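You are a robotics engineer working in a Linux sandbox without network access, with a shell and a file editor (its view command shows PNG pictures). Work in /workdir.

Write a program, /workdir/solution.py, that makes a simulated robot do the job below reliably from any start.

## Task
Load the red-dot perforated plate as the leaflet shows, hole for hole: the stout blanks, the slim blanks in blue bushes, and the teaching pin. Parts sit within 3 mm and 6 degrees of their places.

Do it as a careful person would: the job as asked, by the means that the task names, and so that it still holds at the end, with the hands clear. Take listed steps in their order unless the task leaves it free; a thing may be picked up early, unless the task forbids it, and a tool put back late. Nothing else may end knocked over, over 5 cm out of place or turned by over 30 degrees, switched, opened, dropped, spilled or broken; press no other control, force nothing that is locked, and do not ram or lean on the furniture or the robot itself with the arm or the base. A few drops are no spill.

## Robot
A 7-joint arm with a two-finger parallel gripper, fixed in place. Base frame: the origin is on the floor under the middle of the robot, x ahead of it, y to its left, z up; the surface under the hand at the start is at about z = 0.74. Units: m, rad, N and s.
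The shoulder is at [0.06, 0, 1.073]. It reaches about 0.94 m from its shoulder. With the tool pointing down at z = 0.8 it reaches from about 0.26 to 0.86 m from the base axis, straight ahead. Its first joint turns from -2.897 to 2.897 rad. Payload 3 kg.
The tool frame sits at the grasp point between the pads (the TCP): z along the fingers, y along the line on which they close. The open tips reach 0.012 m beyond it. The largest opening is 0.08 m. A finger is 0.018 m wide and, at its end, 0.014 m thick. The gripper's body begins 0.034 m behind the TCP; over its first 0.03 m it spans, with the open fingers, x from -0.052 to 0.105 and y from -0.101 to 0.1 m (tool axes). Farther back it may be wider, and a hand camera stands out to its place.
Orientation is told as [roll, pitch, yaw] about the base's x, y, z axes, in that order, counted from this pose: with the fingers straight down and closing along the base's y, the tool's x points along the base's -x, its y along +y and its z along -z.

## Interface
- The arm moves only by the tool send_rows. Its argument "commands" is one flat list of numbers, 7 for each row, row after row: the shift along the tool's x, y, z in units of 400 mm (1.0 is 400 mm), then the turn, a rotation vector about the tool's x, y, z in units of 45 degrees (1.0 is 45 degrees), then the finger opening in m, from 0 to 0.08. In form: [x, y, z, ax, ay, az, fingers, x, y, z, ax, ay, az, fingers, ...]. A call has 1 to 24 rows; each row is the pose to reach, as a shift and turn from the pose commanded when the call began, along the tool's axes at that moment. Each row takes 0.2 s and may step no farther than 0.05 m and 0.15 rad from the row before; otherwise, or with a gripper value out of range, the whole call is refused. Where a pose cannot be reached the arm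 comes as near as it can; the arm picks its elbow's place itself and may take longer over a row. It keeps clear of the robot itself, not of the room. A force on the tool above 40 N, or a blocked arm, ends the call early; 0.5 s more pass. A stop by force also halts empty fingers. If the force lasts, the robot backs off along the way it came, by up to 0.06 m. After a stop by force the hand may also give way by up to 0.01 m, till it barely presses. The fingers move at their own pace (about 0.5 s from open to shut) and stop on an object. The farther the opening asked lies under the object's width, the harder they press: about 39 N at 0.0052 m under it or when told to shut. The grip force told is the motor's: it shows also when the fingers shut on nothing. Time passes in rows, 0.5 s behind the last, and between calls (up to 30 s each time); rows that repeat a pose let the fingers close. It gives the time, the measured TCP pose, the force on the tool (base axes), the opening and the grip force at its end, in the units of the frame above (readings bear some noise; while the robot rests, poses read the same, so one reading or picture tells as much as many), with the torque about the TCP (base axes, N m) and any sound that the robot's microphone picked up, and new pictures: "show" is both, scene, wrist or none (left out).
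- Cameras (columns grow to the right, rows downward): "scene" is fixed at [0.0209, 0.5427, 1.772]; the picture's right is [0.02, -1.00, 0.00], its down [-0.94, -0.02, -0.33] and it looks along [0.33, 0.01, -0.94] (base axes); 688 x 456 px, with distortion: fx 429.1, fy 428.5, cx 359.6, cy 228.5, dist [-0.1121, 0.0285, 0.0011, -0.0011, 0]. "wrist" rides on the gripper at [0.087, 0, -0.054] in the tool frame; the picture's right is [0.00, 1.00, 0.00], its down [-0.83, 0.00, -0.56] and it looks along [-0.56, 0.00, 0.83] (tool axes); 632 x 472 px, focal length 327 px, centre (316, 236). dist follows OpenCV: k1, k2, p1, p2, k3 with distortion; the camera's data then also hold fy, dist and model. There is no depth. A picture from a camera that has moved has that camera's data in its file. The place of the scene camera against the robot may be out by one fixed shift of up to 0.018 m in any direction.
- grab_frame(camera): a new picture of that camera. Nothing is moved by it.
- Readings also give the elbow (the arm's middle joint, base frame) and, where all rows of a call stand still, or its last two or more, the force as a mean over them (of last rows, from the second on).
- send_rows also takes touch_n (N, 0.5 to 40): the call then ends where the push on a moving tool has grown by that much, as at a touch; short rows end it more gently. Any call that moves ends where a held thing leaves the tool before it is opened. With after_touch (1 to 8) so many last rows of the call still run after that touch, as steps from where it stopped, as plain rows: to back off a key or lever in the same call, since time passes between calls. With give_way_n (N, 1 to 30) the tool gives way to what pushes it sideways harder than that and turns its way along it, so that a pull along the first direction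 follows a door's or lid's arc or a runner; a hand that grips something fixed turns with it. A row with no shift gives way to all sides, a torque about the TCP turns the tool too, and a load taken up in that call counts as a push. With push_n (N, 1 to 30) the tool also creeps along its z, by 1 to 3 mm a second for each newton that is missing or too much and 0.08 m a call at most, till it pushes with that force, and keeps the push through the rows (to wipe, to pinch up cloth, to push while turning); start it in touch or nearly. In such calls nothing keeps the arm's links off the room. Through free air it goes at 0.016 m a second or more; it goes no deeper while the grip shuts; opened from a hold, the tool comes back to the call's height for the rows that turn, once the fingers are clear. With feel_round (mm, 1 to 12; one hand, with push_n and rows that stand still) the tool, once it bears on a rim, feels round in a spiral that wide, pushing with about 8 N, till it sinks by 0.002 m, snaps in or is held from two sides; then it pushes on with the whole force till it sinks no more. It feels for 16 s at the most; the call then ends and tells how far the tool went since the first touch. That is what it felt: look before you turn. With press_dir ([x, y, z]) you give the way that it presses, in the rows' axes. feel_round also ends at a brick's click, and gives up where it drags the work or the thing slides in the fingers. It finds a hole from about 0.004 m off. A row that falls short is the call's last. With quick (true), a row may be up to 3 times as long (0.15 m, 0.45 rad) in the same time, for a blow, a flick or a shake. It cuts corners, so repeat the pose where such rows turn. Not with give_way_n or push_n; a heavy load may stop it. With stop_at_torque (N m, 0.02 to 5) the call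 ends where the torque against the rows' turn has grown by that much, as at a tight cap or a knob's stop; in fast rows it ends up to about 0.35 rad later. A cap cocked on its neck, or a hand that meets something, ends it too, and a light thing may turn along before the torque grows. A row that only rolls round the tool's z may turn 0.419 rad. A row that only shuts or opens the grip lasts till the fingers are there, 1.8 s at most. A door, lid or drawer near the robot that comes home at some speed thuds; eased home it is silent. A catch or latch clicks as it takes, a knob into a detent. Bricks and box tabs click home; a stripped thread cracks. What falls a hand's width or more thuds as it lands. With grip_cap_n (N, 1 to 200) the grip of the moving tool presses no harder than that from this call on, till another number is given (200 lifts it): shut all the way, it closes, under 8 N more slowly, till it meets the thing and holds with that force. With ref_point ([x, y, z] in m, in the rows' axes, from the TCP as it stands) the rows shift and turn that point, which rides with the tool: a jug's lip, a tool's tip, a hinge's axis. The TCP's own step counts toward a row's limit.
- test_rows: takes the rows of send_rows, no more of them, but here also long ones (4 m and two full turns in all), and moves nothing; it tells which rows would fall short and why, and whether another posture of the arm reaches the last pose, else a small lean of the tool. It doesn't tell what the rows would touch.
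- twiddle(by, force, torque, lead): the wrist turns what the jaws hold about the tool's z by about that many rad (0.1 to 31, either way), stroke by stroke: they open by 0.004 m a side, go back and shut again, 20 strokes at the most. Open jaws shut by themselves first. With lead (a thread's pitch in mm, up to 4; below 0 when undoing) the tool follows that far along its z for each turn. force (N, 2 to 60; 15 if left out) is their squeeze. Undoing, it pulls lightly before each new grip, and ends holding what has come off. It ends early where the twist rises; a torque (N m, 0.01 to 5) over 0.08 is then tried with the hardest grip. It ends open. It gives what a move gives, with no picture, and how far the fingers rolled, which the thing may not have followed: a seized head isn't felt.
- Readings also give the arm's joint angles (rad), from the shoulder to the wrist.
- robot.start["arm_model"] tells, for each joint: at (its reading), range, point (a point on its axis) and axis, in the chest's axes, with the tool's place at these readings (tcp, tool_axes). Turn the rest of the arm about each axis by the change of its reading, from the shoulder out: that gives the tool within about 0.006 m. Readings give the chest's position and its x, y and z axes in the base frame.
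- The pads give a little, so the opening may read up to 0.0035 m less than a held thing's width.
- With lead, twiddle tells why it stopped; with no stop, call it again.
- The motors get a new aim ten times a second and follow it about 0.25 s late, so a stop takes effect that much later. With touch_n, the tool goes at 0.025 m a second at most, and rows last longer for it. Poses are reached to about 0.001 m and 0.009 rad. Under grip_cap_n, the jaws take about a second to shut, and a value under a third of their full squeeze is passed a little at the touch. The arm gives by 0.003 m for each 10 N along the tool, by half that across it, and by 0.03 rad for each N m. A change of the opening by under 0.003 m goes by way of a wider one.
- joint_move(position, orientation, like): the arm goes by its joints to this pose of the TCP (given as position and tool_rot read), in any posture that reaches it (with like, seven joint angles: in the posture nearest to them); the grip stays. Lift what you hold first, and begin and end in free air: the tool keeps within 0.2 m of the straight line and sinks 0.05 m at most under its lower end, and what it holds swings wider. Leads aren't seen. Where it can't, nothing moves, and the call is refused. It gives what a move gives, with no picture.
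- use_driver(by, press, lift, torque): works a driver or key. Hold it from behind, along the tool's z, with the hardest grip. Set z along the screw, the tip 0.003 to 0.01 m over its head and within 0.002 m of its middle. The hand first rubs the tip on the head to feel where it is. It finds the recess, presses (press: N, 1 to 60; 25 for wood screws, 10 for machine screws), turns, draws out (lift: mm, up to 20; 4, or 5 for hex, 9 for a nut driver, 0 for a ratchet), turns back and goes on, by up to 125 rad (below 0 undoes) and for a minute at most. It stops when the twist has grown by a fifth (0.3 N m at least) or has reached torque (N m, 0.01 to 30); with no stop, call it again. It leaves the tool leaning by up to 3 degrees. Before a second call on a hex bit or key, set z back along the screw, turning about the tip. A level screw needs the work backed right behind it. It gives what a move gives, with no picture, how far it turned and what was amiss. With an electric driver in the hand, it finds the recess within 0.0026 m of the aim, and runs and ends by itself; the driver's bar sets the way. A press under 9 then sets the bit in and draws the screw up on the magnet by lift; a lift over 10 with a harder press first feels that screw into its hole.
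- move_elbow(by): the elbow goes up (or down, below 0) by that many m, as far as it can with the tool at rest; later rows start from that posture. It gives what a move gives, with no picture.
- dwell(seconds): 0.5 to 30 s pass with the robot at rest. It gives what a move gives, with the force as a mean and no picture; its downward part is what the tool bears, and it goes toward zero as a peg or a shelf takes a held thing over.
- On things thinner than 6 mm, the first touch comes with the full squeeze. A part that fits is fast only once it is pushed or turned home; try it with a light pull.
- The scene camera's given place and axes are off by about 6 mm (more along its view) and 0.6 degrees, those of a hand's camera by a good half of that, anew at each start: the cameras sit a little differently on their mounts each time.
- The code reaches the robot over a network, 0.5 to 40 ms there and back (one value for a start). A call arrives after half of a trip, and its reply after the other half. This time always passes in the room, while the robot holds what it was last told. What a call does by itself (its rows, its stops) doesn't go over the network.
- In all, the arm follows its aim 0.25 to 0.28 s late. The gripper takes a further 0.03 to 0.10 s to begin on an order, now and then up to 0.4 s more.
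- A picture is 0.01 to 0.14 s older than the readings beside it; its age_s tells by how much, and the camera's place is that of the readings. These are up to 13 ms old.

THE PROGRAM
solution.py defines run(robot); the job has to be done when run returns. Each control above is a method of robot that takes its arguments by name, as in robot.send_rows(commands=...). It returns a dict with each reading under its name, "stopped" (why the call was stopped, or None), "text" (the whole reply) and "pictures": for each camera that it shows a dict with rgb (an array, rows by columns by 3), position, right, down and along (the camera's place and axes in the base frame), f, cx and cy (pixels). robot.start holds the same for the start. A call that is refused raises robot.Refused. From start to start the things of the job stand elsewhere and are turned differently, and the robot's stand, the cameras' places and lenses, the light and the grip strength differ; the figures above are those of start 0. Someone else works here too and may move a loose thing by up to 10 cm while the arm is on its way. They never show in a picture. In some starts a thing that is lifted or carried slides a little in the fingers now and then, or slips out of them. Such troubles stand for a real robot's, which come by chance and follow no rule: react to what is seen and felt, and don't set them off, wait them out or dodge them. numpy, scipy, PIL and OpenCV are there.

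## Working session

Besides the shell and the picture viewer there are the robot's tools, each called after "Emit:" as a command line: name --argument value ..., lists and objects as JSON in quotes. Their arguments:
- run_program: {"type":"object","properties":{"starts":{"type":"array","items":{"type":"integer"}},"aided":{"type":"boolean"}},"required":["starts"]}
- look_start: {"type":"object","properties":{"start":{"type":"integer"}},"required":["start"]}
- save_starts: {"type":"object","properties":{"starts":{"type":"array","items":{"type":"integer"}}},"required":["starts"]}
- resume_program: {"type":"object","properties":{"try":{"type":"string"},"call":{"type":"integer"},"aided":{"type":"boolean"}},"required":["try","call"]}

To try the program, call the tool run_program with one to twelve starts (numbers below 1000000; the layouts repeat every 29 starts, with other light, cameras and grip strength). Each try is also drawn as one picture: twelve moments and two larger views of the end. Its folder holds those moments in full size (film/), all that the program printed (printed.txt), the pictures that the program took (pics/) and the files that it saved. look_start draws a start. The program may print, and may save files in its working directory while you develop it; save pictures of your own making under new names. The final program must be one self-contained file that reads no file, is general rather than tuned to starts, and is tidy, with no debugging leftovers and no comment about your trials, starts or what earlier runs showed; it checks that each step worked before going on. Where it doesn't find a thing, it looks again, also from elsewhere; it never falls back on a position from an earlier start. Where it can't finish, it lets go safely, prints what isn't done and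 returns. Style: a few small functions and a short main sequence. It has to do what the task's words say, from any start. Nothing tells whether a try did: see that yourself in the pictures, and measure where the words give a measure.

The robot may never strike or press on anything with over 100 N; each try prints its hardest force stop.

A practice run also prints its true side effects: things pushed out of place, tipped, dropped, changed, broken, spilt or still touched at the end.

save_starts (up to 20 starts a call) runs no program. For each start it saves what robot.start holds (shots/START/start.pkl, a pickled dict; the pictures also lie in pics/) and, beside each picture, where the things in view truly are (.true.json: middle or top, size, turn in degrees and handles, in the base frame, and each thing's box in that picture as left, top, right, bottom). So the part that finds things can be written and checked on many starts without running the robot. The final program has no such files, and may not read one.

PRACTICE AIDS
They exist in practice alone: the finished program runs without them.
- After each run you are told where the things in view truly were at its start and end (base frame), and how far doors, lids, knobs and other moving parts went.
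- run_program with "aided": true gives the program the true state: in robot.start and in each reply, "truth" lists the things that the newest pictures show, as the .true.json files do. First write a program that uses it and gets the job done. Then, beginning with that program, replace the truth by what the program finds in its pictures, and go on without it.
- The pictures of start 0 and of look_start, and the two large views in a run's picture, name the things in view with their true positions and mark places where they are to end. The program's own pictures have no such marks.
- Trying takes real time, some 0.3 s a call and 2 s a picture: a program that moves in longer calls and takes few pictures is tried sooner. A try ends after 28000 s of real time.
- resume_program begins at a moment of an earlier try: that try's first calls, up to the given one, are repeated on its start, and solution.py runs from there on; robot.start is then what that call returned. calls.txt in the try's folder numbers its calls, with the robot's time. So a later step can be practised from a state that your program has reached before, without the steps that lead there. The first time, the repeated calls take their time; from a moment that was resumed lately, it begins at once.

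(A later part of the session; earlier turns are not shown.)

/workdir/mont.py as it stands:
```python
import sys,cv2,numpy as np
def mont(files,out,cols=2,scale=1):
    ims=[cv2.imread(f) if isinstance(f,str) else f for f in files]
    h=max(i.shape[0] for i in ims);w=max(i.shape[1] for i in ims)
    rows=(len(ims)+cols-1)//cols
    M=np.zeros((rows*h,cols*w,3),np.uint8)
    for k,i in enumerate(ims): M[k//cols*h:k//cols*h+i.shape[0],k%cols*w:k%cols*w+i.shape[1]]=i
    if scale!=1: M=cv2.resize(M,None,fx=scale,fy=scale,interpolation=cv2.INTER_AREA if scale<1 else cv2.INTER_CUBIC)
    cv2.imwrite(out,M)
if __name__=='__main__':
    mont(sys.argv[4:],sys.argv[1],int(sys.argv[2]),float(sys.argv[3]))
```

View /workdir/tmp/a.png

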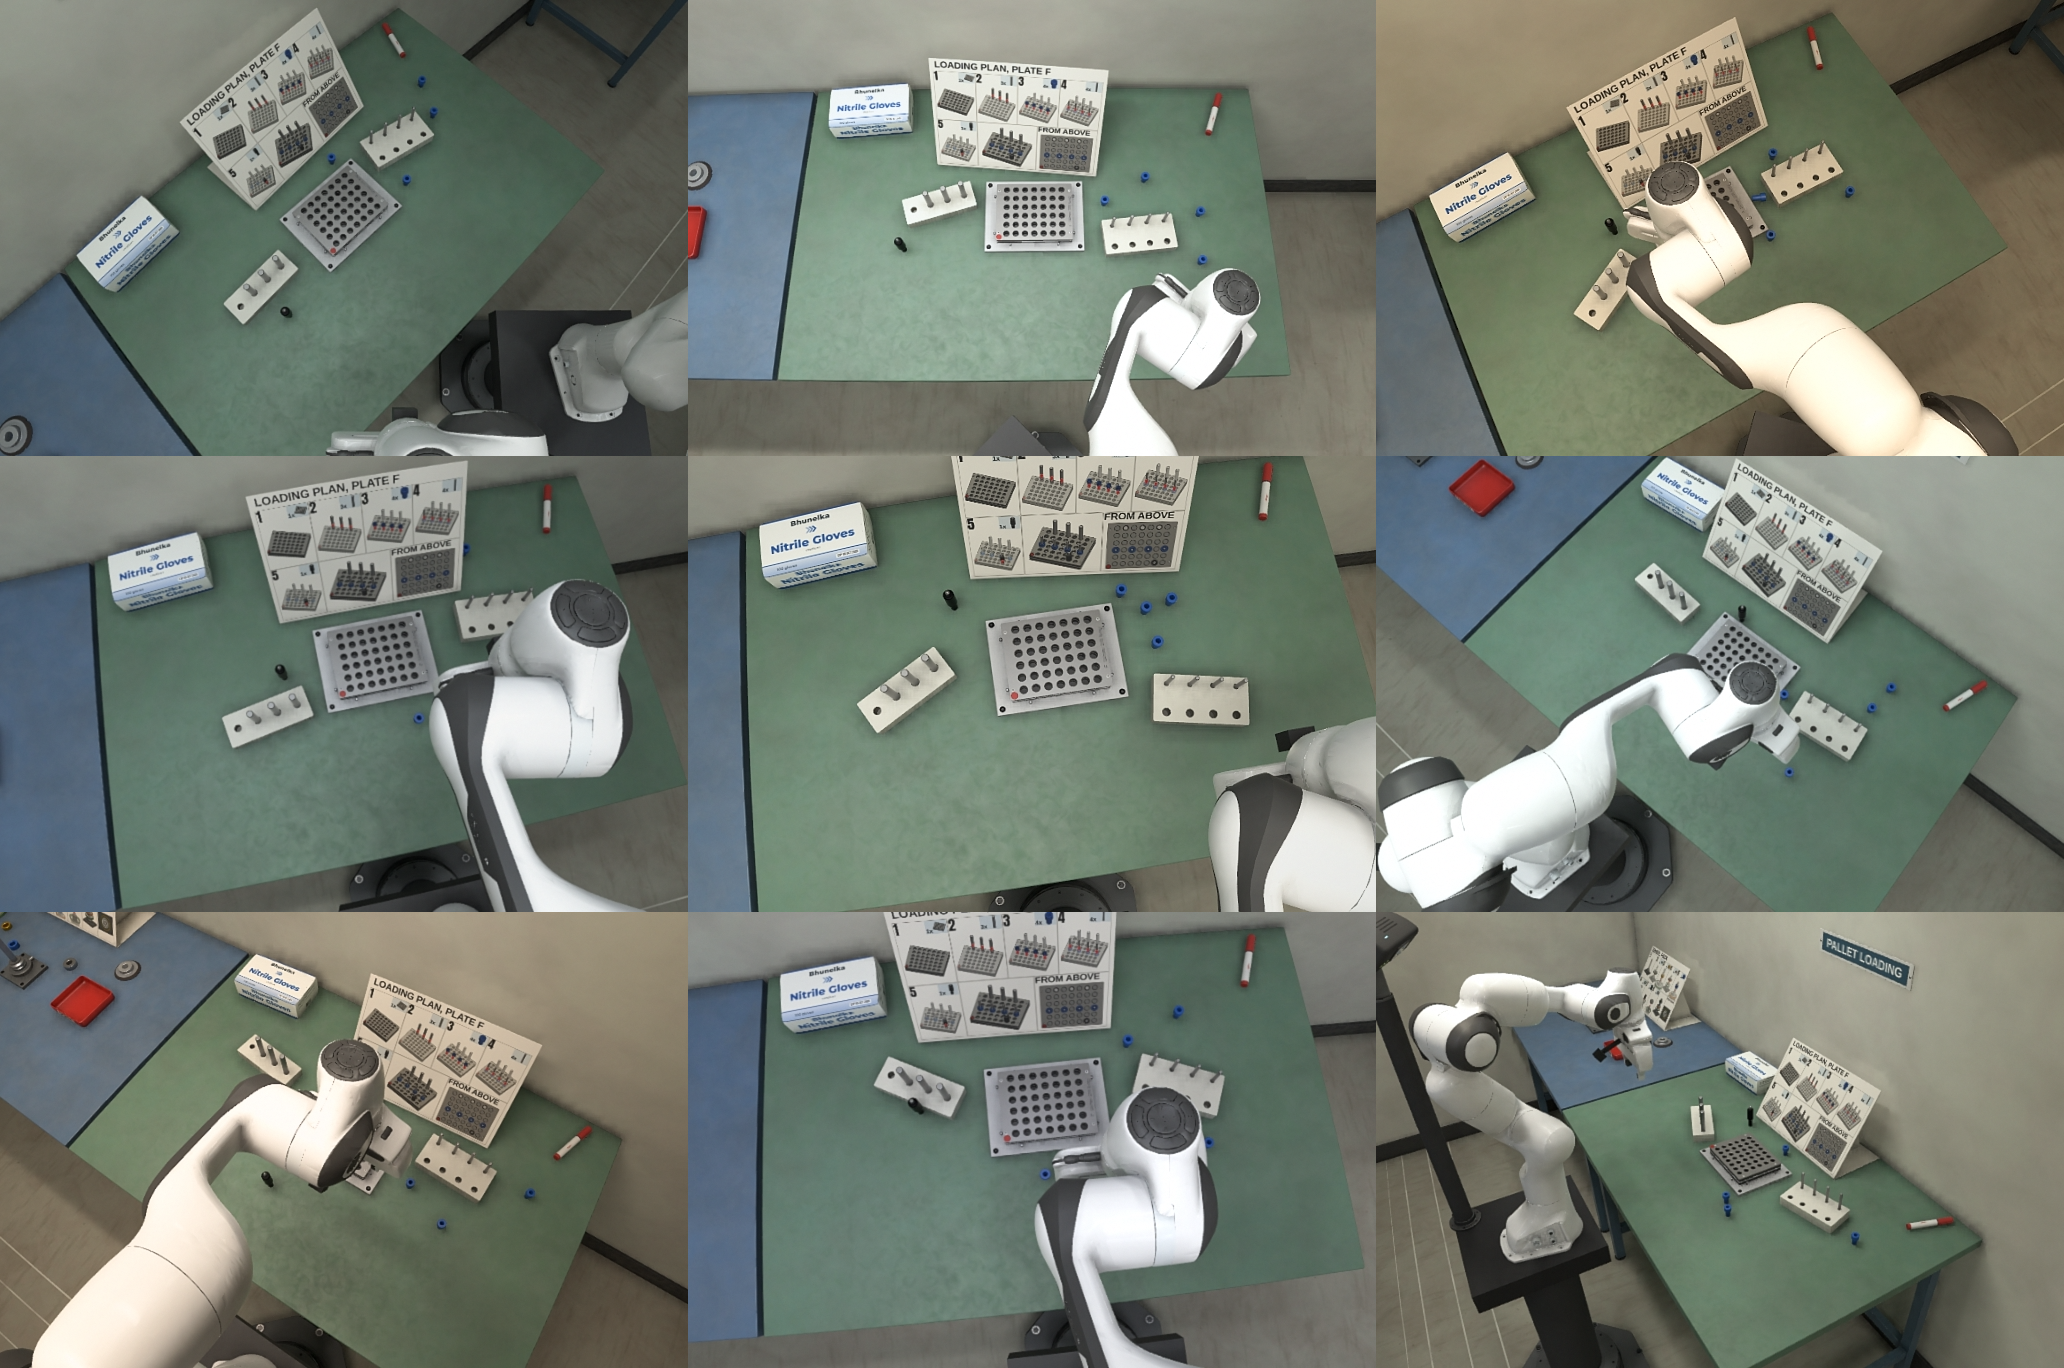

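View /workdir/tmp/b.png

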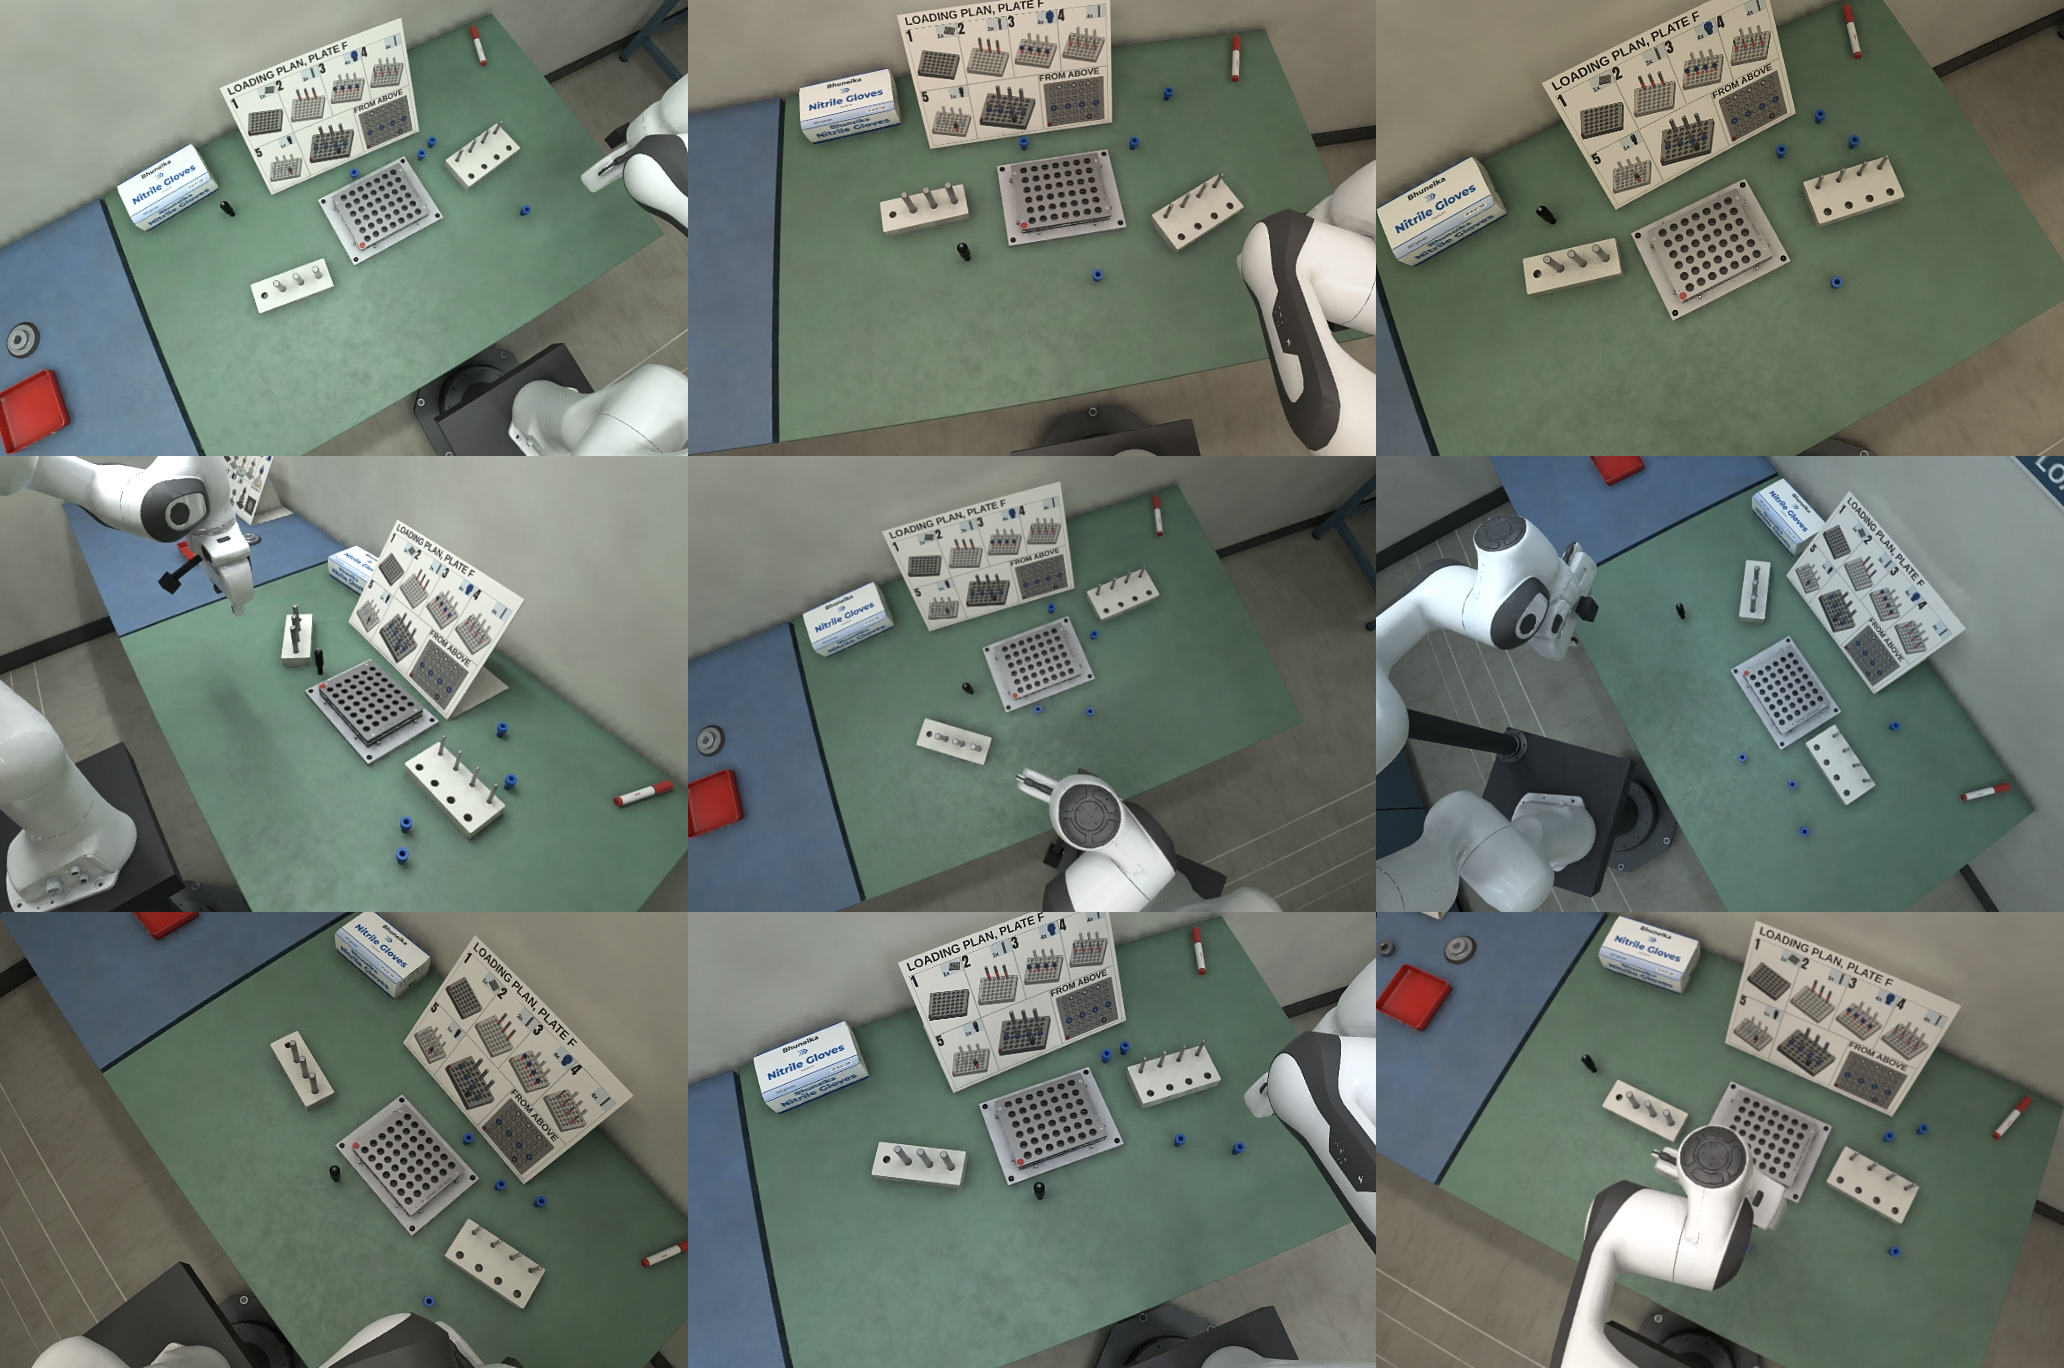

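View /workdir/tmp/c.png

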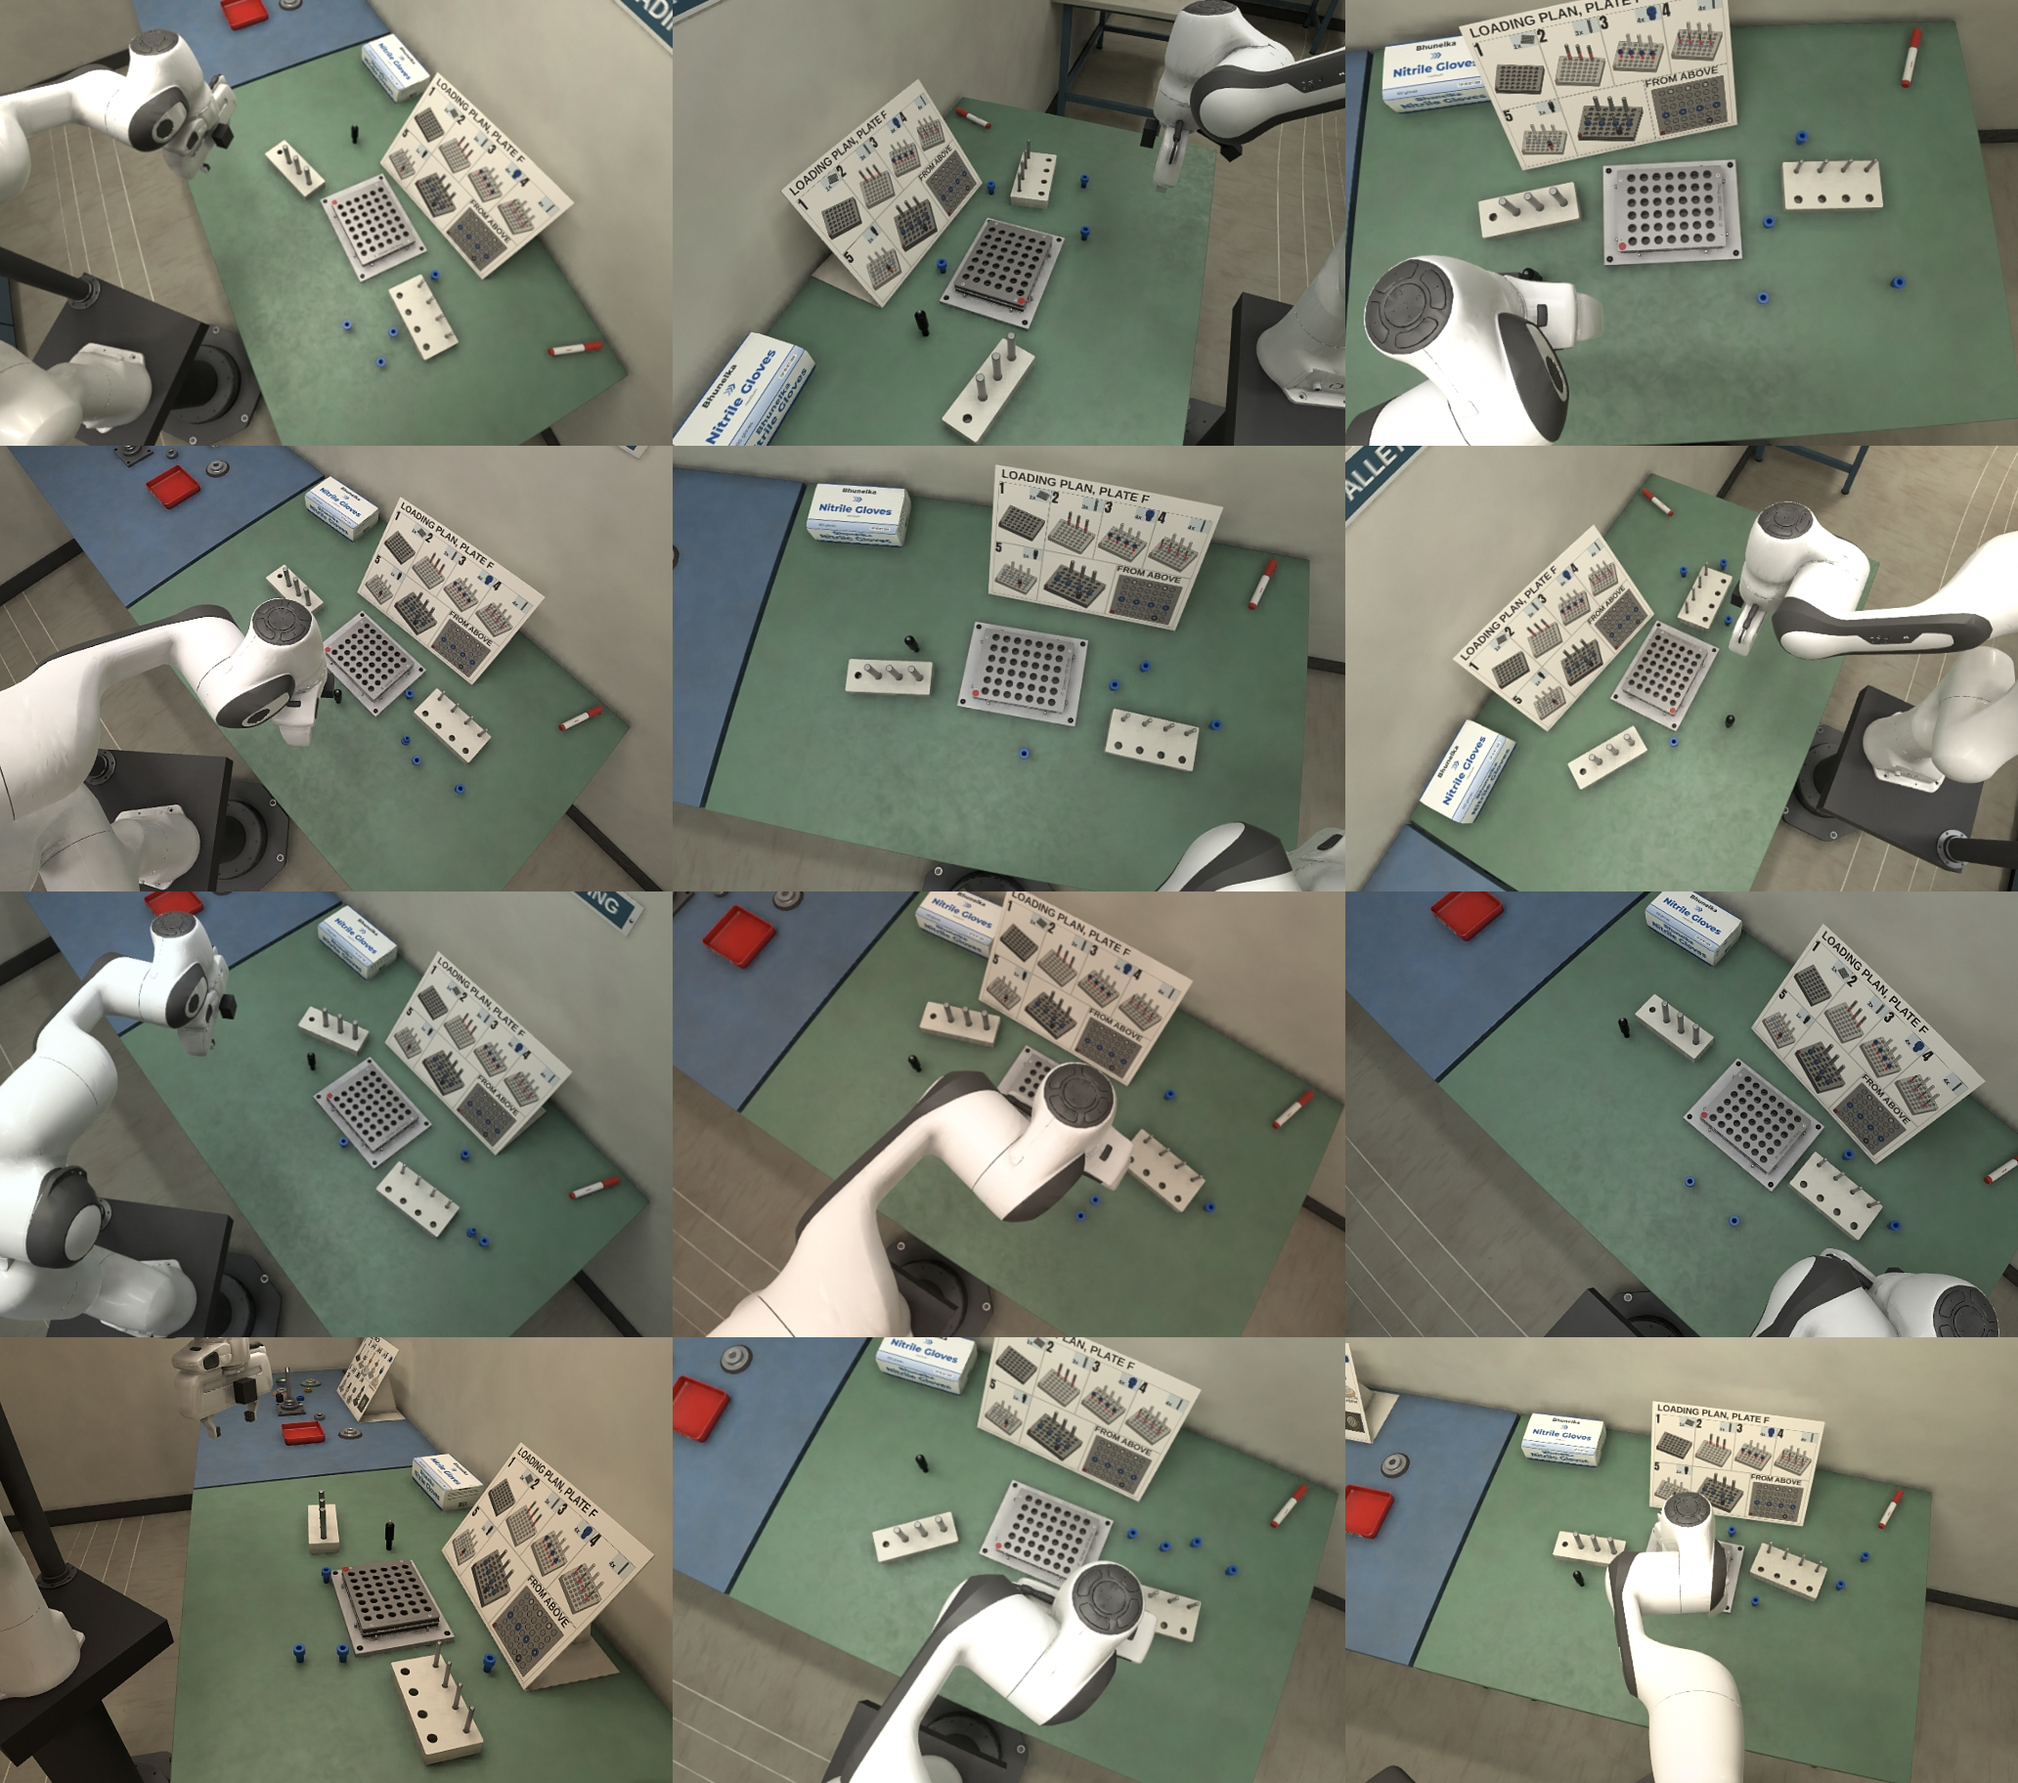

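```bash
cd /workdir; python3 - <<'E'
import json,pickle,collections
for s in list(range(32))+[58]:
    t=json.load(open(f'shots/{s}/pics/000_scene.true.json'))['things']
    for x in t:
        if x['tilt']>0 or ('bush' in x['name'] and x['foot_top_z']!=[0.74,0.773]) or 'plate' in x['name'] or ('pin' in x['name'] and x['foot_top_z'][0]!=0.74): print(s,x)
E
```

```text
2 {'name': 'reducing bush', 'centre': [0.638, 0.341, 0.75], 'size': [0.021, 0.021, 0.033], 'yaw': 23.0, 'tilt': 90, 'foot_top_z': [0.736, 0.763], 'box': [376, 192, 390, 202]}
2 {'name': 'red-dot perforated plate', 'centre': [0.544, 0.453, 0.767], 'size': [0.19, 0.15, 0.03], 'yaw': -45.0, 'tilt': 0, 'foot_top_z': [0.752, 0.782], 'box': [328, 173, 377, 229]}
3 {'name': 'red-dot perforated plate', 'centre': [0.655, 0.035, 0.767], 'size': [0.19, 0.15, 0.03], 'yaw': -90.0, 'tilt': 0, 'foot_top_z': [0.752, 0.782], 'box': [327, 160, 428, 245]}
5 {'name': 'red-dot perforated plate', 'centre': [0.655, -0.065, 0.767], 'size': [0.19, 0.15, 0.03], 'yaw': -90.0, 'tilt': 0, 'foot_top_z': [0.752, 0.782], 'box': [319, 163, 411, 227]}
6 {'name': 'red-dot perforated plate', 'centre': [0.655, 0.135, 0.767], 'size': [0.19, 0.15, 0.03], 'yaw': -90.0, 'tilt': 0, 'foot_top_z': [0.752, 0.782], 'box': [352, 248, 372, 269]}
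7 {'name': 'red-dot perforated plate', 'centre': [0.655, 0.085, 0.767], 'size': [0.19, 0.15, 0.03], 'yaw': -90.0, 'tilt': 0, 'foot_top_z': [0.752, 0.782], 'box': [309, 151, 410, 233]}
8 {'name': 'red-dot perforated plate', 'centre': [0.655, -0.015, 0.767], 'size': [0.19, 0.15, 0.03], 'yaw': -90.0, 'tilt': 0, 'foot_top_z': [0.752, 0.782], 'box': [333, 221, 406, 274]}
12 {'name': 'red-dot perforated plate', 'centre': [0.655, -0.015, 0.767], 'size': [0.19, 0.15, 0.03], 'yaw': -90.0, 'tilt': 0, 'foot_top_z': [0.752, 0.782], 'box': [318, 204, 424, 292]}
13 {'name': 'red-dot perforated plate', 'centre': [0.474, 0.523, 0.767], 'size': [0.19, 0.15, 0.03], 'yaw': -45.0, 'tilt': 0, 'foot_top_z': [0.752, 0.782], 'box': [306, 167, 394, 245]}
17 {'name': 'red-dot perforated plate', 'centre': [0.655, 0.085, 0.767], 'size': [0.19, 0.15, 0.03], 'yaw': -90.0, 'tilt': 0, 'foot_top_z': [0.752, 0.782], 'box': [345, 177, 442, 277]}
18 {'name': 'red-dot perforated plate', 'centre': [0.474, 0.594, 0.767], 'size': [0.19, 0.15, 0.03], 'yaw': -45.0, 'tilt': 0, 'foot_top_z': [0.752, 0.782], 'box': [338, 184, 426, 274]}
19 {'name': 'red-dot perforated plate', 'centre': [0.655, -0.015, 0.767], 'size': [0.19, 0.15, 0.03], 'yaw': -90.0, 'tilt': 0, 'foot_top_z': [0.752, 0.782], 'box': [287, 225, 389, 320]}
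20 {'name': 'red-dot perforated plate', 'centre': [0.655, 0.035, 0.767], 'size': [0.19, 0.15, 0.03], 'yaw': -90.0, 'tilt': 0, 'foot_top_z': [0.752, 0.782], 'box': [278, 169, 389, 260]}
21 {'name': 'reducing bush', 'centre': [0.607, 0.276, 0.756], 'size': [0.021, 0.021, 0.033], 'yaw': 101.0, 'tilt': 180, 'foot_top_z': [0.74, 0.773], 'box': [410, 297, 419, 307]}
21 {'name': 'red-dot perforated plate', 'centre': [0.509, 0.488, 0.767], 'size': [0.19, 0.15, 0.03], 'yaw': -45.0, 'tilt': 0, 'foot_top_z': [0.752, 0.782], 'box': [331, 175, 424, 263]}
23 {'name': 'red-dot perforated plate', 'centre': [0.655, 0.085, 0.767], 'size': [0.19, 0.15, 0.03], 'yaw': -90.0, 'tilt': 0, 'foot_top_z': [0.752, 0.782], 'box': [282, 186, 371, 277]}
24 {'name': 'reducing bush', 'centre': [0.738, 0.24, 0.756], 'size': [0.021, 0.021, 0.033], 'yaw': -100.0, 'tilt': 180, 'foot_top_z': [0.74, 0.773], 'box': [477, 344, 487, 354]}
25 {'name': 'red-dot perforated plate', 'centre': [0.655, -0.065, 0.767], 'size': [0.19, 0.15, 0.03], 'yaw': -90.0, 'tilt': 0, 'foot_top_z': [0.752, 0.782], 'box': [341, 166, 392, 215]}
27 {'name': 'red-dot perforated plate', 'centre': [0.509, 0.488, 0.767], 'size': [0.19, 0.15, 0.03], 'yaw': -45.0, 'tilt': 0, 'foot_top_z': [0.752, 0.782], 'box': [350, 227, 450, 309]}
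28 {'name': 'red-dot perforated plate', 'centre': [0.655, -0.015, 0.767], 'size': [0.19, 0.15, 0.03], 'yaw': -90.0, 'tilt': 0, 'foot_top_z': [0.752, 0.782], 'box': [329, 154, 437, 248]}
29 {'name': 'red-dot perforated plate', 'centre': [0.403, 0.594, 0.767], 'size': [0.19, 0.15, 0.03], 'yaw': -45.0, 'tilt': 0, 'foot_top_z': [0.752, 0.782], 'box': [317, 209, 396, 242]}
30 {'name': 'red-dot perforated plate', 'centre': [0.544, 0.523, 0.767], 'size': [0.19, 0.15, 0.03], 'yaw': -45.0, 'tilt': 0, 'foot_top_z': [0.752, 0.782], 'box': [275, 146, 364, 234]}
31 {'name': 'reducing bush', 'centre': [0.638, 0.341, 0.75], 'size': [0.021, 0.021, 0.033], 'yaw': 23.0, 'tilt': 90, 'foot_top_z': [0.736, 0.763], 'box': [415, 241, 434, 258]}
31 {'name': 'red-dot perforated plate', 'centre': [0.544, 0.453, 0.767], 'size': [0.19, 0.15, 0.03], 'yaw': -45.0, 'tilt': 0, 'foot_top_z': [0.752, 0.782], 'box': [293, 161, 416, 269]}
58 {'name': 'red-dot perforated plate', 'centre': [0.403, 0.594, 0.767], 'size': [0.19, 0.15, 0.03], 'yaw': -45.0, 'tilt': 0, 'foot_top_z': [0.752, 0.782], 'box': [406, 238, 435, 286]}
```

```bash
cd /workdir; python3 - <<'E'
import json,pickle,collections,numpy as np,cv2
from mont import mont
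for s in list(range(29)):
    t=json.load(open(f'shots/{s}/pics/000_scene.true.json'))['things']
    t2=json.load(open(f'shots/{s}/pics/000_wrist.true.json'))['things']
    o=[]
    for x in t:
        o.append((x['name'].split()[0][:4],x['centre'][0],x['centre'][1],round(np.hypot(x['centre'][0]-.06,x['centre'][1]),2)))
    o.sort()
    print(s,' '.join(f'{a}({b},{c})' for a,b,c,d in o if a in('redu','teac','red-')), 'rmax',max(d for a,b,c,d in o),'rmin',min(d for a,b,c,d in o))
im=cv2.imread('shots/4/pics/000_scene.png')[0:130,270:520]
im2=cv2.imread('shots/20/pics/000_scene.png')[20:180,150:420]
im3=cv2.imread('shots/27/pics/000_scene.png')[150:370,450:680]
mont([cv2.resize(i,None,fx=4,fy=4,interpolation=cv2.INTER_CUBIC) for i in (im,im2,im3)],'tmp/a.png',2)
E
```

```text
0 redu(0.491,0.428) redu(0.55,0.623) redu(0.7,0.348) redu(0.805,0.376) teac(0.145,0.708) rmax 0.83 rmin 0.61
1 redu(0.696,0.421) redu(0.749,0.14) redu(0.819,0.39) redu(0.846,0.225) teac(0.252,0.695) rmax 0.85 rmin 0.7
2 red-(0.544,0.453) redu(0.547,0.288) redu(0.638,0.341) redu(0.709,0.135) redu(0.755,0.338) teac(0.46,0.646) rmax 0.77 rmin 0.57
3 red-(0.655,0.035) redu(0.489,-0.244) redu(0.508,-0.024) redu(0.561,-0.18) redu(0.874,-0.224) teac(0.659,0.238) rmax 0.84 rmin 0.45
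4 redu(0.654,-0.261) redu(0.725,-0.252) redu(0.736,-0.305) redu(0.768,-0.211) teac(0.791,0.118) rmax 0.74 rmin 0.57
5 red-(0.655,-0.065) redu(0.514,-0.33) redu(0.66,-0.203) redu(0.77,-0.393) redu(0.844,-0.401) teac(0.762,0.012) rmax 0.88 rmin 0.56
6 red-(0.655,0.135) redu(0.523,0.217) redu(0.583,-0.17) redu(0.632,-0.059) redu(0.761,-0.318) teac(0.455,0.23) rmax 0.82 rmin 0.46
7 red-(0.655,0.085) redu(0.51,0.104) redu(0.538,-0.233) redu(0.776,-0.101) redu(0.834,-0.222) teac(0.675,0.351) rmax 0.81 rmin 0.46
8 red-(0.655,-0.015) redu(0.497,-0.19) redu(0.519,-0.14) redu(0.732,-0.457) redu(0.792,-0.039) teac(0.781,0.16) rmax 0.81 rmin 0.48
9 redu(0.474,-0.224) redu(0.728,-0.076) redu(0.746,-0.119) redu(0.763,0.099) teac(0.824,0.414) rmax 0.87 rmin 0.47
10 redu(0.463,-0.006) redu(0.75,-0.149) redu(0.79,0.093) redu(0.868,-0.26) teac(0.552,0.249) rmax 0.85 rmin 0.4
11 redu(0.513,0.24) redu(0.738,0.414) redu(0.804,0.28) redu(0.838,0.361) teac(0.466,0.803) rmax 0.9 rmin 0.51
12 red-(0.655,-0.015) redu(0.492,-0.33) redu(0.534,-0.289) redu(0.75,-0.338) redu(0.835,-0.24) teac(0.626,0.148) rmax 0.81 rmin 0.54
13 red-(0.474,0.523) redu(0.358,0.471) redu(0.405,0.348) redu(0.602,0.417) redu(0.626,0.551) teac(0.333,0.654) rmax 0.84 rmin 0.49
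14 redu(0.44,0.29) redu(0.575,0.254) redu(0.627,0.152) redu(0.804,0.458) teac(0.185,0.633) rmax 0.87 rmin 0.48
15 redu(0.501,-0.156) redu(0.768,-0.078) redu(0.786,0.039) redu(0.808,-0.157) teac(0.517,0.152) rmax 0.76 rmin 0.47
16 redu(0.465,-0.201) redu(0.523,-0.095) redu(0.756,-0.032) redu(0.761,-0.077) teac(0.52,0.207) rmax 0.75 rmin 0.45
17 red-(0.655,0.085) redu(0.428,0.022) redu(0.552,-0.263) redu(0.778,-0.162) redu(0.828,-0.225) teac(0.641,0.51) rmax 0.8 rmin 0.37
18 red-(0.474,0.594) redu(0.5,0.328) redu(0.6,0.275) redu(0.606,0.348) redu(0.662,0.513) teac(0.342,0.829) rmax 0.88 rmin 0.55
19 red-(0.655,-0.015) redu(0.52,-0.162) redu(0.567,-0.336) redu(0.778,-0.231) redu(0.78,0.033) teac(0.744,0.182) rmax 0.76 rmin 0.49
20 red-(0.655,0.035) redu(0.486,-0.119) redu(0.5,-0.365) redu(0.622,-0.141) redu(0.783,-0.216) teac(0.542,0.282) rmax 0.75 rmin 0.44
21 red-(0.509,0.488) redu(0.607,0.276) redu(0.615,0.392) redu(0.63,0.223) redu(0.732,0.16) teac(0.434,0.373) rmax 0.78 rmin 0.53
22 redu(0.131,-0.733) redu(0.31,-0.377) redu(0.314,-0.689) redu(0.319,-0.611) teac(0.631,-0.313) rmax 0.74 rmin 0.45
23 red-(0.655,0.085) redu(0.551,0.237) redu(0.574,-0.121) redu(0.664,-0.282) redu(0.755,-0.207) teac(0.452,0.135) rmax 0.73 rmin 0.41
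24 redu(0.414,0.423) redu(0.712,0.426) redu(0.738,0.24) redu(0.764,0.218) teac(0.305,0.63) rmax 0.8 rmin 0.55
25 red-(0.655,-0.065) redu(0.472,-0.25) redu(0.517,-0.26) redu(0.636,-0.484) redu(0.817,-0.287) teac(0.564,0.244) rmax 0.81 rmin 0.48
26 redu(0.461,0.081) redu(0.462,0.202) redu(0.67,-0.179) redu(0.727,-0.015) teac(0.626,0.545) rmax 0.81 rmin 0.41
27 red-(0.509,0.488) redu(0.361,0.486) redu(0.45,0.275) redu(0.514,0.316) redu(0.743,0.43) teac(0.415,0.667) rmax 0.81 rmin 0.48
28 red-(0.655,-0.015) redu(0.734,-0.188) redu(0.736,-0.266) redu(0.745,-0.425) redu(0.773,-0.328) teac(0.695,0.308) rmax 0.81 rmin 0.54
```

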